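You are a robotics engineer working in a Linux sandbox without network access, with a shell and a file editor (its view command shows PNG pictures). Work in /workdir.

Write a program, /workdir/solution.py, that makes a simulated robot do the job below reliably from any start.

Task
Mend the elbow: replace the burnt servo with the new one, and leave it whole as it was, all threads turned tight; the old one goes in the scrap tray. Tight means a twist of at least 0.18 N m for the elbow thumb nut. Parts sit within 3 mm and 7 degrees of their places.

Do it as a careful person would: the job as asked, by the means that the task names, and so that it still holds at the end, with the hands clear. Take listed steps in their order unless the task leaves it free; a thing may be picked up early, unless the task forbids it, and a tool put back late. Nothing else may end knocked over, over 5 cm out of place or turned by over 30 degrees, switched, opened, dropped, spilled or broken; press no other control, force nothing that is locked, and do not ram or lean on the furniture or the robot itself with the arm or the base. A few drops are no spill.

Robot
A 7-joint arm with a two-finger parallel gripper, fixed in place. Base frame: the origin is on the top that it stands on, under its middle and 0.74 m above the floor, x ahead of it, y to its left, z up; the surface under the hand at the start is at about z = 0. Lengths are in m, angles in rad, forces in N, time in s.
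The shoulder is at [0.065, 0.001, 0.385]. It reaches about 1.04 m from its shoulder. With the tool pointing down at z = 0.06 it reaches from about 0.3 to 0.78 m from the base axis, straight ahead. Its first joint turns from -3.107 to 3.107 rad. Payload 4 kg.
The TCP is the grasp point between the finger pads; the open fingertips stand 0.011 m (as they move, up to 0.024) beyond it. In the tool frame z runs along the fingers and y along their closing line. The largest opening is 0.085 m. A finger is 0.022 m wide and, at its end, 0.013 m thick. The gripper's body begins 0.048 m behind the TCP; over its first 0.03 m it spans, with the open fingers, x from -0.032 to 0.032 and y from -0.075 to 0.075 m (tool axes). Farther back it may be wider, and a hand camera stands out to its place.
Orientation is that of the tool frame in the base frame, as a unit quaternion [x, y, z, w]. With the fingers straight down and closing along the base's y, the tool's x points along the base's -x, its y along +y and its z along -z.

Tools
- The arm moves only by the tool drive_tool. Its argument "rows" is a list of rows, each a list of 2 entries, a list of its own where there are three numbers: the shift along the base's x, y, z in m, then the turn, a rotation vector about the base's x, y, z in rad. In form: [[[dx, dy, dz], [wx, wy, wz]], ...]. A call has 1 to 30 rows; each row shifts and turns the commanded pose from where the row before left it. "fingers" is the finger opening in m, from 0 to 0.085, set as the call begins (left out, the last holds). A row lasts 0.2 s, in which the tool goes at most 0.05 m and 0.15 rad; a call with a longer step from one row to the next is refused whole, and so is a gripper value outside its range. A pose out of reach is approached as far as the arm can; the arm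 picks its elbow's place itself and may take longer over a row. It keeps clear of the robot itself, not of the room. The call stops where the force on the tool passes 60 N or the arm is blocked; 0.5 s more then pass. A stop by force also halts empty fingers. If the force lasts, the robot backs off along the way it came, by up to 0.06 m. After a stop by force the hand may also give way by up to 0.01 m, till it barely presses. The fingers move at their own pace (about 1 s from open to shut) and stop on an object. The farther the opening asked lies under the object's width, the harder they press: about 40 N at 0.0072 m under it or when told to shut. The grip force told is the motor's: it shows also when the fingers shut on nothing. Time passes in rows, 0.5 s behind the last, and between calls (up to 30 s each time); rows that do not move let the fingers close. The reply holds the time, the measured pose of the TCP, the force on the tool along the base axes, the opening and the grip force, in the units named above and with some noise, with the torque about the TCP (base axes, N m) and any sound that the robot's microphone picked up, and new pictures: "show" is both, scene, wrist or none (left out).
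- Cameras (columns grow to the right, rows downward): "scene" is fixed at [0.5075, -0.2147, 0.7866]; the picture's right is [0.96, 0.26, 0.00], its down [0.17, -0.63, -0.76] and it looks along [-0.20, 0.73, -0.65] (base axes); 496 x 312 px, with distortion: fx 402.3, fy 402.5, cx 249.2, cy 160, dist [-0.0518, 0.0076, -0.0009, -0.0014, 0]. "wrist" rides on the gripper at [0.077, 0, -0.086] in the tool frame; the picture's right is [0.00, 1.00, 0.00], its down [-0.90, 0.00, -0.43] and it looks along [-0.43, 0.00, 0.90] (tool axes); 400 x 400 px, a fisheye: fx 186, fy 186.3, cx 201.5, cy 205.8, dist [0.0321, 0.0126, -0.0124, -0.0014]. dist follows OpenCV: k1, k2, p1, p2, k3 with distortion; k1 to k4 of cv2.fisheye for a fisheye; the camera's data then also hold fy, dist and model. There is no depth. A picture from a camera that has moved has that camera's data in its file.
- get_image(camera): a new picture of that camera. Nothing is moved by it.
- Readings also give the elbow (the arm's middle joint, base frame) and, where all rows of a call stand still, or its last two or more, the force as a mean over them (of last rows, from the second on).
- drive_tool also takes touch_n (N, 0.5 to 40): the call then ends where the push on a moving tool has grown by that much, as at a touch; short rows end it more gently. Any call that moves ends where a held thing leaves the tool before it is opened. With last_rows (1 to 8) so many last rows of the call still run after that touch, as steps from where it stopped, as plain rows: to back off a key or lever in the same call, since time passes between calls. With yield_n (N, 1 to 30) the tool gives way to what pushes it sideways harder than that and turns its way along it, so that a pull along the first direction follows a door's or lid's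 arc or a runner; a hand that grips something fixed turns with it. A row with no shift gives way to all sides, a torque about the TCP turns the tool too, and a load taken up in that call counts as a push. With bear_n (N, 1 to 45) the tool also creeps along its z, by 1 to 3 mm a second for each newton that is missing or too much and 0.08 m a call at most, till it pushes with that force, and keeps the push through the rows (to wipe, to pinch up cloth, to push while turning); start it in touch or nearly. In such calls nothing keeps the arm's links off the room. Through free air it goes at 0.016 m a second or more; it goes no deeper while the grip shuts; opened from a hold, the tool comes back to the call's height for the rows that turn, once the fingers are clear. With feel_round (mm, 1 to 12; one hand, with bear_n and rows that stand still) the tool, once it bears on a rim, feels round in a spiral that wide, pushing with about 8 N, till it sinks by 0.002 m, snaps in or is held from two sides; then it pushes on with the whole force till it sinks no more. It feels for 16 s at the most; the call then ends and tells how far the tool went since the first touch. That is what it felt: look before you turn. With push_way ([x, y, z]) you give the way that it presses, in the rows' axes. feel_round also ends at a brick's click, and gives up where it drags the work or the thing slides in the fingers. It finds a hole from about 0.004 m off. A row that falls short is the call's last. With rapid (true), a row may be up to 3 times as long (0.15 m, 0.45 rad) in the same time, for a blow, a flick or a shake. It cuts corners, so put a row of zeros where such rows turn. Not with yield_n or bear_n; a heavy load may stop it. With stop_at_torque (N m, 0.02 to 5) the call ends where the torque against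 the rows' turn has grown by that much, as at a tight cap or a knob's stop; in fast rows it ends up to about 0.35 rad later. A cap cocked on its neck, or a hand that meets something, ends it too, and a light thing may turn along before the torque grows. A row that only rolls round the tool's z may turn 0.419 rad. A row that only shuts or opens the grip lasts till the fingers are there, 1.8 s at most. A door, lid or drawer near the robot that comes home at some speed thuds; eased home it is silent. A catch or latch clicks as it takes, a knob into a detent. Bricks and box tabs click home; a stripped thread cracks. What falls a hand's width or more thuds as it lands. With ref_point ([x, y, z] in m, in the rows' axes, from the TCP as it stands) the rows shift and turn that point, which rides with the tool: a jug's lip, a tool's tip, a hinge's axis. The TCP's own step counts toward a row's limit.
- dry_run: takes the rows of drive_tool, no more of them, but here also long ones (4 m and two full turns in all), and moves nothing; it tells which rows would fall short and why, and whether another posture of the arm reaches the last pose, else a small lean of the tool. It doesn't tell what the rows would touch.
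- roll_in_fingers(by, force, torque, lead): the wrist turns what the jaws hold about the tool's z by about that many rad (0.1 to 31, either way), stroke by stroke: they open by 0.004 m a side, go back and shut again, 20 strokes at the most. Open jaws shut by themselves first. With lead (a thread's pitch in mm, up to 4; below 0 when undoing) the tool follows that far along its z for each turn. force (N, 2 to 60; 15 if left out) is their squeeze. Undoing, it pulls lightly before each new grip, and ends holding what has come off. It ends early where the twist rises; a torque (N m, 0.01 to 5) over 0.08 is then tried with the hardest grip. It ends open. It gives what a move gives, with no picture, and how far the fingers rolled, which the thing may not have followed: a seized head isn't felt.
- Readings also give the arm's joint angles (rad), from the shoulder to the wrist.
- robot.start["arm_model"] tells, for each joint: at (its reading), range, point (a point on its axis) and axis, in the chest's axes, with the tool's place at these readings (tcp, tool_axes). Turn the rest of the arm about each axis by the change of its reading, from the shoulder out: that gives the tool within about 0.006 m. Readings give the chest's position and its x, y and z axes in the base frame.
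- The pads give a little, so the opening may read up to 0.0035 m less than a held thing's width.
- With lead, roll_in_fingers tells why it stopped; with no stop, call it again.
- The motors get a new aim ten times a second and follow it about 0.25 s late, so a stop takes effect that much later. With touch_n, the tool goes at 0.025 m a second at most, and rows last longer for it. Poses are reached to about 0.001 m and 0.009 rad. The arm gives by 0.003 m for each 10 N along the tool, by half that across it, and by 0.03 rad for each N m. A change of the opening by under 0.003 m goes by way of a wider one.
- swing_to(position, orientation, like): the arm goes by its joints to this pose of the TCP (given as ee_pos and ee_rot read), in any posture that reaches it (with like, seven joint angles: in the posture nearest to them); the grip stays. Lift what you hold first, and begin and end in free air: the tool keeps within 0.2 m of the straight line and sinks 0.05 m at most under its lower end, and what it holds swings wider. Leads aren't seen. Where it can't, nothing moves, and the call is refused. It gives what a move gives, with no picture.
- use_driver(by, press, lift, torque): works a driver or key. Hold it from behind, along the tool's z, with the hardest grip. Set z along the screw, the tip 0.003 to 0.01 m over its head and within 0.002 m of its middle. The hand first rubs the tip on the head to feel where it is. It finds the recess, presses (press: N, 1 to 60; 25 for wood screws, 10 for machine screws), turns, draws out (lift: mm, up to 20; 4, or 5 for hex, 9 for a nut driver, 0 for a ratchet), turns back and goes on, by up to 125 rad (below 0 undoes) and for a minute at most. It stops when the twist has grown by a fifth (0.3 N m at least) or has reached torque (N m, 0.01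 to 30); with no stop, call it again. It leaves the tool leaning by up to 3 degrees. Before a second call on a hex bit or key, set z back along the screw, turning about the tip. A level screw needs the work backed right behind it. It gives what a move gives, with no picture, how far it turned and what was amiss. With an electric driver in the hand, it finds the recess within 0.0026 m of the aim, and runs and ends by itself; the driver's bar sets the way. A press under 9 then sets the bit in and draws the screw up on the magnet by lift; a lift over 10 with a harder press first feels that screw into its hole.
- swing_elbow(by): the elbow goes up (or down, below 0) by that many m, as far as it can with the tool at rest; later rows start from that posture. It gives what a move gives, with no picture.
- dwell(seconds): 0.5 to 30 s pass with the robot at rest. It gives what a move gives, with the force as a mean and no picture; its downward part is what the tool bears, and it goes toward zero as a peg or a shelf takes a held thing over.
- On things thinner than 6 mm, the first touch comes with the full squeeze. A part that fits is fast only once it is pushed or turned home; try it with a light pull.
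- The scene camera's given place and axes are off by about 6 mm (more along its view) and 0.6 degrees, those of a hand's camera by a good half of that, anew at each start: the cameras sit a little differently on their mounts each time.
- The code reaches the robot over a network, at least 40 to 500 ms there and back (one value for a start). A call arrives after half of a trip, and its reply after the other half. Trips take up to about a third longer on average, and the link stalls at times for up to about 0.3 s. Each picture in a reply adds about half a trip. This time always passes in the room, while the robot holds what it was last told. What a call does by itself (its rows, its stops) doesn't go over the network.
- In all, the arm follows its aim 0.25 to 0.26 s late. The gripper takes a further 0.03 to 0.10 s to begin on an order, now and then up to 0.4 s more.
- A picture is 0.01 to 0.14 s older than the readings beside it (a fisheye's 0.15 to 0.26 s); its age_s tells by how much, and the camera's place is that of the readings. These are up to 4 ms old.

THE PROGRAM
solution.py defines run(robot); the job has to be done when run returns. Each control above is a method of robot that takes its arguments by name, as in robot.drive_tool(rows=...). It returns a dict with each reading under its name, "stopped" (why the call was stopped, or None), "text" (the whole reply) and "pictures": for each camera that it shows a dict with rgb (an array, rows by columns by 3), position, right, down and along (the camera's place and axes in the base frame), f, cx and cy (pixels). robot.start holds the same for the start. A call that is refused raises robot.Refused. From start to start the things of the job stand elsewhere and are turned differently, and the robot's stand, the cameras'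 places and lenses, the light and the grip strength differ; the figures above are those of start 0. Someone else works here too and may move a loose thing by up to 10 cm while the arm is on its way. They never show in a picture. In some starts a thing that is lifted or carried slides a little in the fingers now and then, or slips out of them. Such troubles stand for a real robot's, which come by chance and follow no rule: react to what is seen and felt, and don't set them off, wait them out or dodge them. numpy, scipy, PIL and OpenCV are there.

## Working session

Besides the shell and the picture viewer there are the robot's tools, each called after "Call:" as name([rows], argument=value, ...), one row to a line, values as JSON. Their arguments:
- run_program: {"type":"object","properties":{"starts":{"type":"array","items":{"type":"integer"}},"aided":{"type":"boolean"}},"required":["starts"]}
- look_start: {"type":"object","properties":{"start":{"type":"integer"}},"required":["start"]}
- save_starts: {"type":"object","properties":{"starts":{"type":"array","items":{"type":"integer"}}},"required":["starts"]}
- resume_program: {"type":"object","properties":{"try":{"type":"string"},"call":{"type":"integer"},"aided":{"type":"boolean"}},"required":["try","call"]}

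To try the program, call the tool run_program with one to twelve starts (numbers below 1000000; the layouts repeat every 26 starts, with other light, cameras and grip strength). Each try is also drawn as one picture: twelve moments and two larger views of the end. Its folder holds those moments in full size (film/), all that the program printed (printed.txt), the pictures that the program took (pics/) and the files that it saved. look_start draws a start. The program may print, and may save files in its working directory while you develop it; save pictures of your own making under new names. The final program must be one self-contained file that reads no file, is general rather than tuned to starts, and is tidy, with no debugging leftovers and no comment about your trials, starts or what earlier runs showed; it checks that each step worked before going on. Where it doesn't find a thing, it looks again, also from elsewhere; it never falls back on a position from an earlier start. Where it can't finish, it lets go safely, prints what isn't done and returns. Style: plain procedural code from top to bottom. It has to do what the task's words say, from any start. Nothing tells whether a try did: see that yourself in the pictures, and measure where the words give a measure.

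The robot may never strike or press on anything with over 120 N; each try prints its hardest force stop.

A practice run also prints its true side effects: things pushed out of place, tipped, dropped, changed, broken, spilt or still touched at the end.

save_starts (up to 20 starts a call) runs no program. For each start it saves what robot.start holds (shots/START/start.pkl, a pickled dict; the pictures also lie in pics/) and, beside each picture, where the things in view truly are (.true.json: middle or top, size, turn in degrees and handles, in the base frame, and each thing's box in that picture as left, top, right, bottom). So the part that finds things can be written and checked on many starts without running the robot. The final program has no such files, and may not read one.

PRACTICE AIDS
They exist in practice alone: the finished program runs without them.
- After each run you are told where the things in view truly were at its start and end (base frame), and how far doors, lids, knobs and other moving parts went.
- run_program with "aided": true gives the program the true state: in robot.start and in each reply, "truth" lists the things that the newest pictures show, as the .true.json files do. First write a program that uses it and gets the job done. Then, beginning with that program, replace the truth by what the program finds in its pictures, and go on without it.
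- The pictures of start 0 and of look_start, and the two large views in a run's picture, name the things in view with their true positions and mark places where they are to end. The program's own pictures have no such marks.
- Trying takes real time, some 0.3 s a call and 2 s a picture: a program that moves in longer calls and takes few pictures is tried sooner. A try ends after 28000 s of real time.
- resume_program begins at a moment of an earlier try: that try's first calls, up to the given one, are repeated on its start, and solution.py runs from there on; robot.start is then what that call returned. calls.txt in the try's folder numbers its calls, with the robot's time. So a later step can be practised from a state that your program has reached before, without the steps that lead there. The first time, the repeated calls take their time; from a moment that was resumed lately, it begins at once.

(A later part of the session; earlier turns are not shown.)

```bash
cd /workdir && cat dev/p1_model.py dev/p2_see.py
```

```text
"""Replace the burnt servo of the elbow joint with the new one."""
from itertools import product
from types import SimpleNamespace

import cv2
import numpy as np
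from scipy import ndimage
from scipy.spatial.transform import Rotation

PI = np.pi
UP = np.array([0.0, 0.0, 1.0])
SIDES = (-1, 1)


# ---------------------------------------------------------------- poses

def frame(x=0.0, y=0.0, z=0.0, yaw=0.0, turn=(0, 0, 0)):
    """A 4 x 4 pose: turned by a rotation vector, then about z, then shifted."""
    pose = np.eye(4)
    pose[:3, :3] = (Rotation.from_rotvec([0, 0, yaw]) * Rotation.from_rotvec(turn)).as_matrix()
    pose[:3, 3] = x, y, z
    return pose


def apply(pose, points):
    return np.asarray(points, float) @ pose[:3, :3].T + pose[:3, 3]


def apply_each(poses, points):
    return points @ poses[:, :3, :3].transpose(0, 2, 1) + poses[:, None, :3, 3]


def inverse(pose):
    return np.linalg.inv(pose)


def raised(pose, by):
    return frame(z=by) @ pose


def wrap(angle):
    return (angle + PI) % (2 * PI) - PI


def yaw_of(pose):
    return np.arctan2(-pose[..., 0, 1], pose[..., 1, 1])


def tilt(pose):
    return np.arccos(np.clip(pose[..., 2, 2], -1, 1))


def turned_about(point, turn):
    return frame(*point, turn=turn) @ frame(*-np.asarray(point))


def turn_between(a, b):
    return Rotation.from_matrix(b[:3, :3] @ a[:3, :3].T).as_rotvec()


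def distance(a, b):
    return np.linalg.norm(a[:3, 3] - b[:3, 3])


def angle(a, b):
    return np.linalg.norm(turn_between(a, b))


def grid(*axes):
    return np.stack(np.meshgrid(*axes, indexing="ij"), -1).reshape(-1, len(axes))


# ---------------------------------------------------------------- shapes

ANGLES = np.radians(np.arange(0, 360, 15))
NORMALS = np.stack([np.cos(ANGLES), np.sin(ANGLES)], 1)


def disc(radius, x=0.0, y=0.0):
    return [(x, y, radius)]


def block(x0, x1, y0, y1, radius=0.5):
    x0, x1, y0, y1 = *sorted([x0, x1]), *sorted([y0, y1])
    return [(x, y, radius) for x in (x0 + radius, x1 - radius) for y in (y0 + radius, y1 - radius)]


def solid(circles, z0, z1, colour=None, rims="top"):
    """An upright prism over the hull of some circles (x, y, radius), all given in mm.

    rims names the outlines that show as edges; a solid without height is a hole's mouth or a mark.
    """
    circles = np.array(circles, float) / 1000
    fine = np.linspace(0, 2 * PI, 181)
    ways = np.stack([np.cos(fine), np.sin(fine)], 1)
    outer = circles[np.argmax(ways @ circles[:, :2].T + circles[:, 2], 1)]
    corners = outer[:, :2] + outer[:, 2:] * ways
    length = np.r_[0, np.cumsum(np.linalg.norm(np.diff(corners, axis=0), axis=1))]
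    count = int(np.clip(length[-1] / 0.002, 12, 120))
    at = (np.arange(count) + 0.5) * length[-1] / count
    facing = np.interp(at, length, fine)
    return SimpleNamespace(
        outline=np.stack([np.interp(at, length, corners[:, k]) for k in (0, 1)], 1),
        normals=np.stack([np.cos(facing), np.sin(facing)], 1),
        reach=np.max(NORMALS @ circles[:, :2].T + circles[:, 2], 1),
        z0=z0 / 1000, z1=z1 / 1000, colour=colour, rims=rims)


def shifted(shape, x, y, z):
    return [SimpleNamespace(**{**vars(piece), "outline": piece.outline + [x, y], "z0": piece.z0 + z,
                               "z1": piece.z1 + z, "reach": piece.reach + NORMALS @ [x, y]}) for piece in shape]


def at_height(points, z):
    return np.c_[points, np.full(len(points), z)]


def rims_of(piece):
    return np.vstack([at_height(piece.outline, piece.z0), at_height(piece.outline, piece.z1)])


def points_on(shape):
    """A thin cloud of points over the shape's ends."""
    points = []
    for piece in [piece for piece in shape if piece.z1 > piece.z0]:
        rims, middle = rims_of(piece), np.r_[piece.outline.mean(0), 0]
        points += [rims[::4], ((rims - middle) * [0.5, 0.5, 1] + middle)[::8]]
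    return np.vstack(points)


def depth_in(piece, points):
    """How far points lie inside the outline of a solid."""
    return np.min(piece.reach - points[:, :2] @ NORMALS.T, 1)


def finger_reach(opening):
    """How far the fingertips stand beyond the TCP."""
    return np.interp(opening, [0.02, 0.036, 0.045, 0.06, 0.085], [0.0241, 0.0231, 0.0218, 0.0189, 0.0107])


def hand_shape(opening):
    """Fingers, knuckles, body and camera in the tool frame."""
    half, tip = 500 * opening, 1000 * finger_reach(opening)
    shape = [solid(block(-11, 11, s * half, s * (half + 13)), tip - 45, tip) for s in SIDES]
    shape += [solid(block(-19, 19, s * (half + 2), s * (half + 35)), -70, tip - 44) for s in SIDES]
    shape += [solid(block(-15, 15, s * 45, s * 75), -90, -34) for s in SIDES]
    shape += [solid(block(-8, 8, s * (half + 13), s * (half + 42)), -50, tip - 31) for s in SIDES]
    return shape + [solid(block(-36, 36, -66, 66, 20), -140, -50), solid(block(40, 102, -22, 22, 8), -130, -70)]


WRIST = [solid(disc(50), z - 60, z) for z in (-150, -270)]
JIG = [
    solid(block(-170, 149.7, -69.7, 69.7), 0, 11.8),
    solid([(-140, 0, 16), (0, 0, 22)], 12, 21.8, "white"),
    solid([(-114.8, 0, 5.8), (-60.2, 0, 5.8)], 21.8, 21.8),
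    solid([(0, -50, 12), (0, 50, 12)], 12, 21.8),
    solid(block(-37.3, 15.3, -16, 16), 22, 35.8, rims=""),
    solid(block(-34.3, 12.6, -13.2, 13.2), 35.8, 35.8),
    solid(block(103, 116.4, -20, 20), 12, 71, rims=""),
    *[solid(block(103, 116.4, 16 * s, 20 * s), 71, 79.5) for s in SIDES],
    *[solid(disc(7, 0, 50 * s), 22, 84) for s in SIDES],
    *[solid(disc(3, 0, 50 * s), 84, 103, rims="") for s in SIDES],
    *[solid(disc(3.5, x, 58.2 * s), 11.8, 11.8) for x in (-158.6, 138.3) for s in SIDES]]
SERVO = [
    solid(block(-22.4, 22.4, -12.2, 12.2, 1), 1, 34.4, "dark", "top foot"),
    solid(block(-22.4, 22.4, -12.2, 12.2, 1), 30.8, 30.8),
    solid(disc(8, 11), 34.4, 37, rims=""),
    solid(disc(2.8, 11), 37, 44),
    *[solid(disc(1.3, 19.3 * s, 9.4 * t), 34.9, 34.9) for s in SIDES for t in SIDES]]
PIN = 0.009
HORN = [
    solid(disc(13.8), 1, 12, "red", "top foot"),
    *[solid(disc(2.2, 0, 9 * s), 12, 19.6) for s in SIDES]]
FOREARM = [
    solid([(-50, 0, 13), (85, 0, 13)], 0.6, 12, "orange", "top foot"),
    solid(disc(17.8, -50), 0.6, 12, "orange", "top foot"),
    solid([(-10.2, 0, 3.3), (40.2, 0, 3.3)], 12, 12),
    solid(disc(3.9, 85.3), 12, 12),
    solid(disc(4.7, -50), 12, 23),
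    *[solid(disc(2.5, -50, 9.1 * s), 12, 12) for s in SIDES]]
BRIDGE = [
    solid([(0, -50, 12.9), (0, 50, 12.9)], 0, 10, "grey", "top foot"),
    solid(disc(5.5), 10, 10),
    *[solid(disc(3.5, 0, 50 * s), 10, 10) for s in SIDES]]
NUT = [
    solid(disc(13.5), 3.8, 15, "dark", "top foot"),
    solid(disc(8), 0, 3.8, rims=""),
    solid(disc(5), 15, 15),
    solid(disc(2.7), 15, 15)]
TRAY = [solid(block(-70, 70, -55, 55, 9), 3, 35, "red")]
TRAY_WALLS = [
    solid(block(-70, 70, -55, 55), 0, 4),
    *[solid(block(-70, 70, 51 * s, 55 * s), 0, 35) for s in SIDES],
    *[solid(block(66 * s, 70 * s, -55, 55), 0, 35) for s in SIDES]]


def new_part(name, shape, seat, rise, grips, lead, spots=(), marks=(), alike=(0,), screwed=False):
    """A part and how it is handled; lengths are given in mm.

    seat: its place on the jig; rise: the TCP's height over its foot in a grip; grips: the hand's yaw
    against the part and the width there; lead: how far over the seat it begins to engage;
    spots: where else than at its middle it can be gripped;
    alike: turns that leave its outline the same; marks: spots of another colour that tell these apart.
    """
    return SimpleNamespace(
        name=name, shape=shape, seat=np.array(seat) / 1000, rise=rise / 1000, lead=lead / 1000,
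        grips=[(yaw, width / 1000) for yaw, width in grips], marks=np.reshape(marks, (-1, 3)) / 1000,
        spots=np.array([(0, 0), *spots]) / 1000, alike=alike, screwed=screwed, pose=None, fitted=False)


def new_parts():
    """The nuts, bridge, forearm, horn and burnt servo in the order of taking off, then the new servo."""
    across, along, all_round = (PI / 2, -PI / 2), (0, PI), np.arange(8) * PI / 4
    servo = dict(shape=SERVO, seat=(-11, 0, 22), rise=42, lead=14, marks=[(11, 0, 44)], alike=(0, PI),
                 grips=[*product(across, [45]), *product(along, [24.4])])
    return [
        *[new_part(name, NUT, (0, y, 94), 26.5, product(all_round, [27.4]), 9, screwed=True)
          for name, y in (("front nut", -50), ("back nut", 50))],
        new_part("bridge", BRIDGE, (0, 0, 84), 26, product(across, [26]), 19, spots=product([0], (-44, -22, 22, 44))),
        new_part("forearm", FOREARM, (50, 0, 71), 25.5, product(along, [26]), 9, spots=product((-20, 20, 45, 70), [0])),
        new_part("horn", HORN, (0, 0, 59), 26, product(all_round, [28]), 7,
                 marks=[(0, 9, 19.6), (0, -9, 19.6)], alike=np.radians(np.arange(-90, 90, 4))),
        new_part("burnt servo", **servo),
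        new_part("new servo", **servo)]


# ---------------------------------------------------------------- pictures

def camera_pose(view, mount=None):
    """Where the camera of a view really stood, given the error of its mount."""
    mount = view.mount if mount is None else mount
    return view.given @ frame(*mount[:3], turn=mount[3:])


def project(view, points, mount=None):
    camera = camera_pose(view, mount)
    x, y, z = np.moveaxis((points - camera[:3, 3]) @ camera[:3, :3], -1, 0)
    lens, k = view.lens, view.lens["dist"]
    if lens["model"] == "fisheye":
        radius = np.hypot(x, y) + 1e-12
        angle = np.minimum(np.arctan2(radius, z), 1.3)
        s = angle * angle
        scale = angle * (1 + s * (k[0] + s * (k[1] + s * (k[2] + s * k[3])))) / radius
        u, v = x * scale, y * scale
    else:
        x, y = x / np.maximum(z, 1e-3), y / np.maximum(z, 1e-3)
        s = np.minimum(x * x + y * y, 2)
        scale = 1 + s * (k[0] + s * (k[1] + s * k[4]))
        u = x * scale + 2 * k[2] * x * y + k[3] * (s + 2 * x * x)
        v = y * scale + 2 * k[3] * x * y + k[2] * (s + 2 * y * y)
    return np.stack([lens["f"] * u + lens["cx"], lens["fy"] * v + lens["cy"]], -1)


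def sample(image, pixels):
    """The image's values at an array of pixel positions; zero outside."""
    flat = pixels.reshape(-1, 2).astype(np.float32)
    rows = np.pad(flat, ((0, 1024 - len(flat) % 1024), (0, 0))).reshape(-1, 1024, 2)
    values = cv2.remap(image, rows, None, cv2.INTER_LINEAR)
    return values.reshape(-1, *image.shape[2:])[:len(flat)].reshape(*pixels.shape[:-1], *image.shape[2:])


def paint(mask, view, points, value):
    """Fill the outline that a convex heap of points has in the picture."""
    hull = cv2.convexHull(np.round(project(view, points)).astype(np.int32))
    cv2.fillConvexPoly(mask, hull, value)


def tool_pose(reply):
    return frame(*reply["ee_pos"], turn=Rotation.from_quat(reply["ee_rot"]).as_rotvec())


def ramp(value, low, high):
    return np.clip((value - low) / (high - low), 0, 1)


def colours_of(view):
    """For each colour of the job, how much each pixel has it. Colours are judged against the bench's wood."""
    red, green, blue = np.moveaxis(np.log(view.rgb + 8), -1, 0)
    tone = np.stack([red - green, blue - green, green], -1)
    tan = (view.clear > 0) & (green > 3.8) & (abs(red - green - 0.17) < 0.17) & (abs(blue - green + 0.45) < 0.27)
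    wood = np.median(tone[tan], 0) if tan.sum() > 500 else [0.15, -0.3, 5.1]
    warm, cool, light = np.moveaxis(tone - wood, -1, 0).astype(np.float32)
    neutral = ramp(cool - warm, 0.15, 0.3)
    bluish = ramp(cool - warm, 0.55, 0.7)
    ruddy = ramp(warm + cool, 0.33, 0.5) * ramp(warm, 0.15, 0.3)
    return {
        "wood": ramp(np.hypot(warm / 0.1, cool / 0.17), 1.2, 0.8) * ramp(light, -1.3, -0.9),
        "white": neutral * ramp(light, -0.4, -0.1),
        "grey": neutral * ramp(light, -1.2, -0.8) * ramp(light, 0.35, 0.15),
        "dark": np.maximum(ramp(cool, 0.05, 0.17) * ramp(light, 0, -0.25) * (1 - ruddy), bluish),
        "orange": ramp(warm, 0.08, 0.16) * ramp(warm - cool, 0, 0.1) * (1 - ruddy),
        "red": ruddy}


def view_of(reply, camera, mount, holding=False):
    """A picture with its camera's pose and a mask of the pixels that show the scene or a held part."""
    lens = reply["pictures"][camera]
    view = SimpleNamespace(lens=lens, mount=mount, given=np.eye(4), tool=tool_pose(reply))
    view.given[:3] = np.array([lens["right"], lens["down"], lens["along"], lens["position"]]).T
    view.rgb = cv2.GaussianBlur(lens["rgb"].astype(np.float32), (0, 0), 0.6)
    view.clear = np.ones(view.rgb.shape[:2], np.float32)
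    if lens["model"] == "fisheye":
        rows, columns = np.indices(view.clear.shape)
        view.clear[np.hypot(columns - lens["cx"], rows - lens["cy"]) > 1.1 * lens["f"]] = 0
        view.clear[rows > lens["cy"] + 0.63 * lens["f"]] = 0
        for piece in hand_shape(reply["gripper_width"])[:6]:
            paint(view.clear, view, apply(view.tool, rims_of(piece)), 0)
        view.clear = cv2.erode(view.clear, np.ones((5, 5)))
        if holding:
            half = reply["gripper_width"] / 2 - 0.001
            paint(view.clear, view, apply(view.tool, grid([0.011], [-half, half], [-0.018, 0.03])), 1)
    view.colours = colours_of(view)
    return view


def hidden(points, eye, things):
    """Which points the eye can't see because one of the things (shape, pose) is in the way."""
    result = np.zeros(len(points), bool)
    for shape, pose in things:
        back = inverse(pose)
        start = apply(back, points)
        ray = apply(back, eye) - start
        for piece in shape:
            if piece.z1 == piece.z0:
                continue
            depth = np.c_[piece.reach - start[:, :2] @ NORMALS.T, piece.z1 - start[:, 2], start[:, 2] - piece.z0]
            rate = np.c_[ray[:, :2] @ NORMALS.T, ray[:, 2], -ray[:, 2]] + 1e-12
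            crossing = (depth - 0.0003) / rate
            enters = np.max(np.where(rate < 0, crossing, 0), 1)
            leaves = np.min(np.where(rate > 0, crossing, 1), 1)
            result |= np.maximum(enters, 0) < leaves
    return result


def edges_of(shape):
    """Points along the shape's edges, and the edges' directions there."""
    points, ways = [], []
    for piece in shape:
        keep = np.ones(len(piece.outline), bool)
        for other in shape:
            if other is not piece and (other.z0, other.z1) == (piece.z0, piece.z1) and other.z1 > other.z0:
                keep &= depth_in(other, piece.outline) < 0.0003
        for rim, z in (("top", piece.z1), ("foot", piece.z0)):
            if rim in piece.rims:
                points.append(at_height(piece.outline[keep], z))
                ways.append(at_height(piece.normals[keep, ::-1] * [-1, 1], 0))
    return np.vstack(points), np.vstack(ways)


def match_edges(view, points, ways, mount, radius):
    """For each model edge point: the nearby picture edge, its normal and its contrast."""
    pixels = project(view, points, mount)
    along = project(view, points + 0.0005 * ways, mount) - pixels
    along /= np.linalg.norm(along, axis=1, keepdims=True) + 1e-12
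    across = along[:, ::-1] * [1, -1]
    offsets = np.arange(-radius - 1, radius + 1.01, 0.5)
    line = pixels[:, None] + offsets[:, None] * across[:, None]
    profile = sum(sample(view.rgb, line + step * along[:, None]) for step in (-1, 0, 1)) / 3
    slope = np.linalg.norm(profile[:, 2:] - profile[:, :-2], axis=2)
    before, middle, after = slope[:, :-2], slope[:, 1:-1], slope[:, 2:]
    peaks = np.where((middle >= before) & (middle > after), middle, 0)
    best = np.argmax(np.sqrt(peaks) * np.exp(-0.5 * (offsets[2:-2] / radius) ** 2), 1)
    each = np.arange(len(points))
    a, b, c = before[each, best], middle[each, best], after[each, best]
    offset = offsets[2:-2][best] + 0.25 * np.clip((a - c) / (a - 2 * b + c - 1e-9), -1, 1)
    return pixels + offset[:, None] * across, across, peaks[each, best]


def fit(views, shape, pose, leeway, axes=None, others=(), radii=(4, 3, 2, 1.5, 1.5)):
    """Move the shape till its edges lie on those in the pictures.

    leeway is how far it may plausibly be off along and about the axes (its own, if none are given);
    six more figures let the camera's mount vary too. Returns the pose, the share of its visible
    edges that were found, and the mount's error.
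    """
    points, ways = edges_of(shape)
    axes = pose if axes is None else axes
    scale = np.pad(leeway, (0, 12 - len(leeway)))
    free = np.flatnonzero(scale)

    def state(x):
        change = np.zeros(12)
        change[free] = x * scale[free]
        return axes @ frame(*change[:3], turn=change[3:6]) @ inverse(axes) @ pose, views[0].mount + change[6:]

    def misfit(x):
        now, mount = state(x)
        return np.concatenate([np.sum((project(view, apply(now, points[seen]), mount) - target) * across, 1)
                               for view, seen, target, across, _ in matches])

    x = np.zeros(len(free))
    for span in radii:
        now, mount = state(x)
        world, matches = apply(now, points), []
        for view in views:
            seen = sample(view.clear, project(view, world, mount)) > 0.99
            seen &= ~hidden(world, camera_pose(view, mount)[:3, 3], [(shape, now), *others])
            if seen.any():
                found = match_edges(view, world[seen], ways[seen] @ now[:3, :3].T, mount, span)
                matches.append((view, seen, *found))
        if sum(match[1].sum() for match in matches) < 12:
            return pose, 0.0, views[0].mount
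        contrast = np.concatenate([match[4] for match in matches])
        error = misfit(x)
        slopes = np.array([(misfit(x + 0.01 * step) - error) / 0.01 for step in np.eye(len(x))]).T
        change = np.zeros(len(x))
        for _ in range(6):
            weight = np.minimum(contrast / 25, 1) ** 2 / (1 + ((error + slopes @ change) / (0.25 * span)) ** 2)
            change = -np.linalg.solve(slopes.T * weight @ slopes + np.eye(len(x)), slopes.T * weight @ error + x)
        x += change
    found = (np.abs(misfit(x)) < 0.7) & (contrast > 6)
    return state(x)[0], found.mean(), state(x)[1]


def by_pins(view, pose):
    """The horn's pose, turned so that the picture is mirrored about each pin; for pins seen one behind the other."""
    eye = camera_pose(view)[:3, 3]
    offsets, turn = np.arange(-50, 51) * 0.0001, 0
    for side in SIDES:
        line = apply(pose, grid([0], [PIN * side], np.linspace(0.014, 0.021, 8)))
        across = np.cross(line[-1] - eye, pose[:3, 2])
        if abs(across @ pose[:3, 0]) < 0.9 * np.linalg.norm(across):
            return pose
        strips = sample(view.rgb, project(view, line[:, None] + offsets[:, None] * pose[:3, 0]))
        windows = np.lib.stride_tricks.sliding_window_view(strips, 61, 1)
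        skew = np.sum((windows - windows[..., ::-1]) ** 2, (0, 2, 3)) / windows.var(3).sum((0, 2))
        turn -= side * offsets[30 + np.argmin(skew)] / (2 * PIN)
    return pose @ frame(yaw=turn)


def agreement(views, shape, poses, slack=0.0):
    """For each pose, how well the shape's colours show inside its outline and end there: 1 at best, 0 for not."""
    score, seen, full = np.zeros(len(poses)), np.zeros(len(poses)), 0
    for piece in [piece for piece in shape if piece.colour]:
        keep = np.arange(len(piece.outline)) % (1 + len(piece.outline) // 20) == 0
        for other in shape:
            if other is not piece and other.z1 > other.z0 and other.z1 >= piece.z1:
                keep &= depth_in(other, piece.outline) < -0.001
        outline, normals = piece.outline[keep], piece.normals[keep]
        full += len(outline) * 2
        for view in views:
            eye = np.einsum("nji,nj->ni", poses[:, :3, :3], camera_pose(view)[:3, 3] - poses[:, :3, 3])
            outward = (eye[:, :2] @ normals.T - np.sum(outline * normals, 1))[..., None]
            middle, half = (piece.z1 + piece.z0) / 2, (piece.z1 - piece.z0) / 2
            over = eye[:, 2, None, None] - middle
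            end = -np.sign(outward * over)
            rim = at_height(outline, middle) + end * half * UP
            away = (abs(over) * at_height(normals, 0) + end * abs(outward) * UP) / np.hypot(over, outward)
            sign = view.clear * (2 * view.colours[piece.colour] - 1)
            for out, weight in ((-0.003 - slack, 1), (0.005 + slack, -1)):
                pixels = project(view, apply_each(poses, rim + out * away))
                score += weight * sample(sign, pixels).sum(1)
                seen += sample(view.clear, pixels).sum(1)
    return score / np.maximum(seen, 0.7 * full)


def spread(places, turns):
    """The poses with each of the turns at each of the places."""
    poses = np.tile(turns, (len(places), 1, 1))
    poses[:, :3, 3] += np.repeat(places, len(turns), 0)
    return poses


def yaws(angles):
    return np.array([frame(yaw=yaw) for yaw in angles])


def best_match(views, shape, poses, slack=0.0):
    """The best of the poses by colour, bettered by small level shifts and turns, and its score."""
    if not len(poses):
        return None, 0.0
    scores = np.concatenate([agreement(views, shape, poses[k:k + 5000], slack) for k in range(0, len(poses), 5000)])
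    best = poses[np.argmax(scores)]
    steps = np.linspace(-0.006, 0.006, 7)
    turns = yaws(np.linspace(-0.12, 0.12, 7)) @ frame(*-best[:3, 3]) @ best
    poses = spread(best[:3, 3] + grid(steps, steps, [0]), turns)
    scores = agreement(views, shape, poses)
    return poses[np.argmax(scores)], scores.max()


def showing(views, colour, points):
    """Which points have the colour close by in most of the views that show them."""
    votes = np.zeros(len(points))
    for view in views:
        pixels = project(view, points)
        votes += sample(view.clear, pixels) * (sample(cv2.dilate(view.colours[colour], np.ones((5, 5))), pixels) - 0.4)
    return votes > 0
```

```bash
cd /workdir && cat dev/p3_move.py dev/p4_find.py
```

```text
# ---------------------------------------------------------------- the bench

CELL = 0.0025
MAP_CORNER, MAP_SIZE = np.array([-0.65, -0.45]), (520, 360)
MAP_POINTS = at_height(MAP_CORNER + CELL * grid(*map(np.arange, MAP_SIZE)), 0)


def cells_of(job, points):
    """The cells of the bench's map, which lies in the jig's frame, under some points, and the points' heights."""
    local = apply(inverse(job.jig), points)
    index = np.clip(np.round((local[..., :2] - MAP_CORNER) / CELL).astype(int), 0, np.array(MAP_SIZE) - 1)
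    return index[..., 0], index[..., 1], local[..., 2]


def footprint(job, points):
    rows, columns, _ = cells_of(job, points)
    hull = cv2.convexHull(np.c_[columns, rows].astype(np.int32))
    return cv2.fillConvexPoly(np.zeros(MAP_SIZE, np.uint8), hull, 1) > 0


def depth_inside(mask):
    return CELL * cv2.distanceTransform(mask.astype(np.uint8), cv2.DIST_L2, 5)


def things(job, but=None):
    """The shapes and poses of all known things that stand on the bench."""
    known = [(JIG, job.jig), (TRAY_WALLS, job.tray)]
    known += [(part.shape, part.pose) for part in job.parts if part is not but and part is not job.held]
    return [(shape, pose) for shape, pose in known if pose is not None]


def largest_patch(mask, thinnest):
    patches, _ = ndimage.label(ndimage.binary_opening(mask, iterations=thinnest))
    return patches == 1 + np.argmax(np.bincount(patches.ravel(), minlength=2)[1:])


def map_bench(job, views):
    """Map where the bench top is, and where something unknown stands on it."""
    wood, other = np.zeros(MAP_SIZE, bool), np.zeros(MAP_SIZE, bool)
    for view in views:
        open_view = np.ones_like(view.clear)
        for shape, pose in things(job):
            for piece in shape:
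                paint(open_view, view, apply(pose, rims_of(piece)), 0)
        pixels = project(view, apply(job.jig, MAP_POINTS)).reshape(*MAP_SIZE, 2)
        seen = sample(view.clear * cv2.erode(open_view, np.ones((7, 7))), pixels) > 0.99
        is_wood = sample(largest_patch(view.clear * view.colours["wood"] > 0.5, 2).astype(np.float32), pixels) > 0.5
        wood |= seen & is_wood
        other |= seen & ~is_wood
    wood = largest_patch(wood, 3)
    top = footprint(job, apply(job.jig, MAP_POINTS[wood.ravel()]))
    unknown = ndimage.binary_opening(top & other & ~wood, iterations=2)
    unknown = ndimage.binary_fill_holes(ndimage.binary_closing(unknown, iterations=8))
    job.margin = depth_inside(top)
    job.unknown = np.where(unknown, np.minimum(0.1 + 0.025 * np.ceil(depth_inside(unknown) / 0.0125), 0.3), 0)


def height_map(job, known):
    heights = job.unknown.copy()
    for shape, pose in known:
        for piece in [piece for piece in shape if piece.z1 > piece.z0]:
            rims = apply(pose, rims_of(piece))
            under = footprint(job, rims)
            heights[under] = np.maximum(heights[under], round(cells_of(job, rims)[2].max(), 3))
    return heights


def sinking(job, heights, poses, points):
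    """For each pose, how far it has to rise till none of its points is under the heights of a map."""
    rows, columns, z = cells_of(job, apply_each(poses, points))
    return np.max(heights[rows, columns] - z, 1)


def room_among(job, known):
    """For each height that occurs, a map of the level distance to whatever stands higher; below 0 inside it."""
    heights = height_map(job, known)
    levels = np.unique(heights)
    gaps = [depth_inside(heights <= level) - depth_inside(heights > level) for level in levels]
    return levels, np.minimum(np.array(gaps) - CELL / 2, 0.1)


def clearance(job, room, poses, points):
    """For each pose, the least level gap between the points that ride on it and the room's things."""
    levels, gaps = room
    rows, columns, heights = cells_of(job, apply_each(np.reshape(poses, (-1, 4, 4)), points))
    return gaps[np.maximum(np.searchsorted(levels, heights, "right") - 1, 0), rows, columns].min(1)


# ---------------------------------------------------------------- moving

FIRST_AXIS = np.array([0.06, 0.0, 0.0])
SHOULDER = np.array([0.065, 0.0, 0.385])
ARM_LENGTH, HAND_LENGTH = 0.728, 0.31
MOST_TWIST = 2.8
TRUST_IN_READING = 0.4
PAD = 0.015
LOOKOUT = 0.35
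STILL = [[0, 0, 0], [0, 0, 0]]


def pointing_down(x=0.0, y=0.0, z=0.0, yaw=0.0, pitch=0.0):
    return frame(x, y, z, yaw, turn=(0, PI + pitch, 0))


def bearing(pose):
    return np.arctan2(pose[..., 1, 3], pose[..., 0, 3] - FIRST_AXIS[0])


def radius(pose):
    return np.hypot(pose[..., 1, 3], pose[..., 0, 3] - FIRST_AXIS[0])


def twist(tool):
    """About what the last joint reads at this pose; at 0 the hand's camera is on the far side."""
    return wrap(yaw_of(tool) - bearing(tool) + PI)


def hand_over(pose, z, turned=0.0, farthest=0.68):
    """A pose of the hand at a height over a thing, or as near to that as the arm comes with ease."""
    way, out = bearing(pose), np.clip(radius(pose), 0.33, farthest)
    return pointing_down(FIRST_AXIS[0] + out * np.cos(way), out * np.sin(way), z, way - PI + turned)


def within_reach(tool, pivot=(0, 0, PAD)):
    """The pose, leant outward about the pivot as far as the arm's length demands."""
    about = frame(*apply(tool, pivot), yaw=bearing(tool))
    for lean in np.arange(0, 0.8, 0.004):
        leant = about @ frame(turn=(0, -lean, 0)) @ inverse(about) @ tool
        if np.linalg.norm(apply(leant, [0, 0, -HAND_LENGTH]) - SHOULDER) < ARM_LENGTH:
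            break
    return leant


def path(start, goal, joint, step):
    """Poses from start to goal, round the robot's base and turning the way that the last joint allows."""
    swing = wrap(bearing(goal) - bearing(start))
    spin = twist(goal) - joint - wrap(twist(start) - joint)
    spin = wrap(spin) if abs(wrap(spin)) < 0.3 else spin
    lean0, lean1 = (turn_between(pointing_down(yaw=yaw_of(pose)), pose) for pose in (start, goal))
    length = distance(start, goal) * (1.6 if abs(swing) > 1 else 1)
    count = int(max(length / step, (abs(spin + swing) + np.linalg.norm(lean1 - lean0)) / 0.13)) + 1
    poses = []
    for share in np.linspace(0, 1, count + 1):
        pose = frame(turn=lean0 + share * (lean1 - lean0)) @ pointing_down(yaw=yaw_of(start) + share * (spin + swing))
        pose[:3, 3] = start[:3, 3] + share * (goal[:3, 3] - start[:3, 3])
        if abs(swing) > 1:
            way, out = bearing(start) + share * swing, radius(start) + share * (radius(goal) - radius(start))
            pose[:2, 3] = FIRST_AXIS[0] + out * np.cos(way), out * np.sin(way)
        poses.append(pose)
    return poses


def rows_along(poses):
    return [[(b[:3, 3] - a[:3, 3]).tolist(), turn_between(a, b).tolist()] for a, b in zip(poses, poses[1:])]


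def last_joint(job):
    return job.reply["joint angles"][6]


def take_reply(job, reply):
    """Note a reply after which the arm's aim is wherever the tool stands."""
    job.reply, job.aim = reply, tool_pose(reply)


def move(job, goal, step=0.045, **options):
    """Drive the tool to the goal; False if it was stopped or fell short."""
    goal = within_reach(goal, job.grip[:3, 3] if job.held else (0, 0, PAD))
    rows = rows_along(path(job.aim, goal, last_joint(job), step))
    for first in range(0, len(rows), 30):
        take_reply(job, job.robot.drive_tool(rows=rows[first:first + 30], **options))
        if job.reply["stopped"]:
            return False
    if distance(job.aim, goal) > 0.008 or angle(job.aim, goal) > 0.05:
        return False
    job.aim = frame(*TRUST_IN_READING * (job.aim[:3, 3] - goal[:3, 3])) @ goal
    return True


def can_reach(job, tool):
    """Whether the arm can come over this pose and go down to it."""
    above = within_reach(raised(tool, max(job.aim[2, 3] - tool[2, 3], 0.06)))
    poses = path(job.aim, above, last_joint(job), 1)
    poses = poses[:-1:3] + [above, tool]
    return "would fall short" not in job.robot.dry_run(rows=rows_along(poses))["text"]


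def set_fingers(job, opening):
    job.reply = job.robot.drive_tool(rows=[STILL], fingers=opening)


def holds(job):
    return abs(job.reply["gripper_width"] - job.width + 0.001) < 0.004


def at_level(pose, z):
    return raised(pose, z - pose[2, 3])


def rise(job, z):
    """Go straight up to a height, unless the tool is there already."""
    return job.aim[2, 3] > z - 0.001 or move(job, at_level(job.aim, z))


def lift_out(job):
    """Draw the held part gently off what it stands on. False if it is left behind."""
    lifted = move(job, raised(job.aim, job.held.lead + 0.004), step=0.003, touch_n=15)
    if holds(job) and not lifted:
        raise RuntimeError(f"the {job.held.name} doesn't come free")
    return lifted


def lift_elbow(job):
    """Bring the arm's elbow back on top; it drifts sideways while the hand turns."""
    if abs(apply(inverse(frame(*FIRST_AXIS, yaw=bearing(job.aim))), job.reply["elbow"])[1]) > 0.1:
        take_reply(job, job.robot.swing_elbow(by=0.3))


def passing_height(job, goal):
    """The least height at which the hand and what it holds pass over all things on their way to the goal."""
    points = points_on(hand_shape(job.reply["gripper_width"]))
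    if job.held:
        points = np.vstack([points, apply(job.grip, points_on(job.held.shape))])
    heights = cv2.dilate(height_map(job, things(job)), cv2.getStructuringElement(cv2.MORPH_ELLIPSE, (11, 11)))
    z = max(min(job.aim[2, 3], LOOKOUT), goal[2, 3])
    for _ in range(2):
        way = path(*(within_reach(at_level(pose, z)) for pose in (job.aim, goal)), last_joint(job), 0.015)
        z += max(sinking(job, heights, np.array(way), points).max() + 0.018, 0)
    return max(min(z, LOOKOUT), goal[2, 3])


def travel(job, goal):
    """Go up, across and down to the goal, feeling for anything in the way over the last stretch."""
    z = passing_height(job, goal)
    if job.held and z > job.aim[2, 3] + 0.01 and not lift_out(job):
        return False
    if not (rise(job, z) and move(job, at_level(goal, z))):
        return False
    if not job.held:
        lift_elbow(job)
    if z > goal[2, 3] + 0.055 and not move(job, raised(goal, 0.04)):
        return False
    return z < goal[2, 3] + 0.001 or move(job, goal, step=0.02, touch_n=4)


def look(job):
    job.reply = job.robot.drive_tool(rows=[STILL], show="wrist")
    return view_of(job.reply, "wrist", job.mount, holding=job.held is not None)


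# ---------------------------------------------------------------- finding things

def seat_of(job, part):
    return job.jig @ frame(*part.seat)


def on_seat(job, part, height):
    """Whether the part is in line with its seat and at most so far over it."""
    if part.pose is None:
        return False
    x, y, z = (inverse(seat_of(job, part)) @ part.pose)[:3, 3]
    turned = 0 if part.screwed else angle(seat_of(job, part), part.pose)
    return np.hypot(x, y) < 0.0025 and -0.005 < z < height and turned < 0.06


def has_fallen(part):
    return tilt(part.pose) > 0.1


def on_bench(job, part):
    return part.pose is not None and not has_fallen(part) and cells_of(job, part.pose[:3, 3])[2] < 0.005


def colour_inside(views, shape, pose):
    """How much of the shape's own colour shows just inside the rim of its top."""
    body = shape[0]
    points = apply(pose, at_height(body.outline - 0.003 * body.normals, body.z1))
    pixels = [(view, project(view, points)) for view in views]
    return (sum(sample(view.clear * view.colours[body.colour], at).sum() for view, at in pixels)
            / max(sum(sample(view.clear, at).sum() for view, at in pixels), 0.3 * len(points)))


def measure(job, part, views, pose):
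    """The part's exact pose near the given one, and the share of its edges that the pictures bear out."""
    engaged = distance(pose, seat_of(job, part)) < 0.012
    leeway = [0.0005, 0.0005, 0.003, 0.01, 0.01, 0.04] if engaged else [0.003, 0.003, 0, 0, 0, 0.08]
    others = things(job, but=part)
    pose, share, _ = fit(views, part.shape, pose, leeway, others=others)
    if len(part.marks):
        turned = [pose @ frame(yaw=yaw) for yaw in part.alike]
        colour = part.shape[0].colour
        tint = [sum(sample(view.colours[colour], project(view, apply(each, part.marks))).mean() for view in views)
                for each in turned]
        if np.min(tint) < tint[np.argmin(np.abs(part.alike))] - 0.2 * len(views):
            pose, share, _ = fit(views, part.shape, turned[np.argmin(tint)], leeway, others=others)
    if part.shape is HORN:
        pose = by_pins(views[-1], pose)
    return pose, share * (colour_inside(views, part.shape, pose) > 0.4)


def confirm(job, part, views, pose=None):
    """Whether the pictures show the part about at its last pose, or at the given one; if so, note it exactly."""
    pose, share = measure(job, part, views, part.pose if pose is None else pose)
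    if share > 0.43:
        part.pose = pose
    return share > 0.43


def places_for(job, part, views):
    """Where the part may stand: in plain sight on the bench or on a low thing, and where its colour shows."""
    heights = height_map(job, things(job, but=part))
    if part.pose is None:
        heights[(job.unknown > 0) & (job.unknown < 0.16)] = 0
    usable = (np.indices(MAP_SIZE) % 2 == 0).all(0) & (job.margin > 0) & (heights < 0.03)
    places = apply(job.jig, (MAP_POINTS + heights.reshape(-1, 1) * UP)[usable.ravel()])
    for other in job.parts:
        if other is not part and other.pose is not None:
            places = places[depth_in(other.shape[0], apply(inverse(other.pose), places)) < -0.008]
    places = places[showing(views, part.shape[0].colour, places + part.shape[0].z1 / 2 * UP)]
    tops, in_sight = places[:, None] + part.shape[0].z1 * UP, np.zeros(len(places), bool)
    for view in views:
        rays = tops + np.linspace(0, 1, 80)[:, None] * (camera_pose(view)[:3, 3] - tops)
        rows, columns, z = cells_of(job, rays)
        in_sight |= np.all(z > heights[rows, columns], 1)
    return places[in_sight]


def search(job, part, views):
    """Whether the pictures show the part standing upright somewhere; if so, note the likeliest pose."""
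    places, finds = places_for(job, part, views), []
    turns = [0] if part.screwed or part.shape is HORN else np.arange(0, 2 * PI, PI / 15)
    was = 0 if part.pose is None else yaw_of(part.pose)
    for _ in range(4):
        pose, score = best_match(views, part.shape, spread(places, yaws(was + np.array(turns))))
        if score < 0.5:
            break
        places = places[np.linalg.norm(places - pose[:3, 3], axis=1) > 0.015]
        if part.shape is BRIDGE and abs(wrap(yaw_of(pose) - was)) > PI / 2:
            pose = pose @ frame(yaw=PI)
        pose, share = measure(job, part, views, pose)
        score = np.mean([agreement([view], part.shape, pose[None]) for view in views])
        if share > 0.55:
            finds.append((share + score - (0 if part.pose is None else distance(pose, part.pose)), pose))
    if finds:
        part.pose = max(finds, key=lambda find: find[0])[1]
    return bool(finds)


def lookouts(job, near):
    """Poses of the hand from which to search: over the given pose first, then along the whole bench."""
    close = hand_over(near, 0.22)
    room = clearance(job, room_among(job, things(job)), raised(close, -0.03), points_on(hand_shape(0.085)))[0]
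    yield close if room > 0.02 else hand_over(near, LOOKOUT)
    for pose in (near, job.jig, job.jig @ frame(-0.25, -0.05), job.jig @ frame(0.3, -0.05)):
        for turned in (0, PI / 2, -PI / 2):
            yield hand_over(pose, LOOKOUT, turned, farthest=0.6)


def find(job, part):
    """Find a part that is not where it was thought to be."""
    for tool in lookouts(job, job.jig if part.pose is None else part.pose):
        if travel(job, tool):
            views = [look(job)]
            fell_back = part.pose is not None and distance(part.pose, seat_of(job, part)) < 0.06
            if fell_back and confirm(job, part, views, seat_of(job, part)) or search(job, part, views):
                return
    part.pose = None
    raise RuntimeError(f"the {part.name} is nowhere to be seen")


def relocate(job, part):
    """See where a part stands that the hand has just left."""
    views = [look(job)]
    if not (confirm(job, part, views) or search(job, part, views)):
        find(job, part)


def sight_tray(job, views):
    """Whether the pictures show the tray; if so, note its pose."""
    places = apply(job.jig, grid(np.arange(-0.7, 0.7, 0.008), np.arange(-0.5, 0.5, 0.008), [0]))
    places = places[showing(views, "red", places + 0.02 * UP)]
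    pose, score = best_match(views, TRAY, spread(places, yaws(np.arange(0, PI, PI / 15))), slack=0.005)
    if score > 0.45:
        guesses = [pose] if job.tray is None else [pose, job.tray]
        fits = [fit(views, TRAY, guess, [0.004, 0.004, 0, 0, 0, 0.06]) for guess in guesses]
        job.tray = max(fits, key=lambda result: result[1])[0]
    return score > 0.45


def find_tray(job):
    for tool in lookouts(job, job.jig if job.tray is None else job.tray):
        if travel(job, tool) and sight_tray(job, [look(job)]):
            return
    raise RuntimeError("the scrap tray is nowhere to be seen")


def sight_elbow(views, whole):
    """The jig's rough pose and how sure it is, from the orange forearm and what lies around it."""
    places = grid(np.arange(-0.9, 1, 0.008), np.arange(-0.95, 0.95, 0.008), [0])
    places = places[showing(views, "orange", places + 0.08 * UP)]
    pose, score = best_match(views, shifted(whole, -0.065, 0, 0), spread(places, yaws(np.arange(0, 2 * PI, PI / 18))))
    return (None, 0) if pose is None else (pose @ frame(-0.065), score)


def calibrate(job, views, whole):
    """Fit the jig's pose and the error of the hand camera's mount to pictures taken at several yaws."""
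    leeway = [0.005, 0.005, 0.0007, 0.002, 0.002, 0.03, 0.004, 0.004, 0.006, 0.008, 0.008, 0.008]
    job.jig, share, job.mount = fit(views, whole, job.jig, leeway, radii=(5, 4, 3, 2, 1.5, 1.5))
    for view in views:
        view.mount = job.mount
    return share > 0.6


def views_from(job, tools):
    return [look(job) for tool in tools if move(job, tool)]


def find_elbow(job, whole):
    """Find the elbow with the fixed camera or by looking around, and return pictures of it from above."""
    if not rise(job, LOOKOUT + 0.01):
        raise RuntimeError("the hand can't rise")
    first = bearing(job.aim)
    for swing in (0, 0, 0.6, -0.6, 1.2, -1.2, 1.8, -1.8):
        job.reply = job.robot.drive_tool(rows=[STILL], show="both")
        sights = [sight_elbow([view_of(job.reply, camera, job.mount)], whole) for camera in ("scene", "wrist")]
        for pose, score in sorted(sights, key=lambda sight: -sight[1]):
            if score > 0.2:
                turns = np.sign(last_joint(job) + 1e-6) * np.array([PI / 2, 0, -PI / 2])
                views = views_from(job, [hand_over(pose, LOOKOUT, turned, farthest=0.62) for turned in turns])
                job.jig, score = sight_elbow(views, whole)
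                if len(views) > 1 and score > 0.25 and calibrate(job, views, whole):
                    return views, turns[::-1]
        move(job, hand_over(frame(*FIRST_AXIS, yaw=first + swing) @ frame(0.45), LOOKOUT + 0.01))
    raise RuntimeError("the elbow is nowhere to be seen")


def survey(job):
    """Find the elbow, the tray and the new servo, and map the bench."""
    *fitted, new_servo = job.parts
    whole = JIG + [piece for part in fitted for piece in shifted(part.shape, *part.seat)]
    set_fingers(job, 0.085)
    high, turns = find_elbow(job, whole)
    tools = [hand_over(job.jig, z, turned, farthest=0.7) for z, turned in zip((0.17, 0.2, 0.16), turns)]
    close = views_from(job, tools)
    if not calibrate(job, high + close, whole):
        raise RuntimeError("the elbow doesn't look as the leaflet shows it")
    for part in fitted:
        part.pose, part.fitted = seat_of(job, part), True
    map_bench(job, high + close)
    if not sight_tray(job, high):
        find_tray(job)
    if not search(job, new_servo, high):
        find(job, new_servo)
    map_bench(job, high + close)
```

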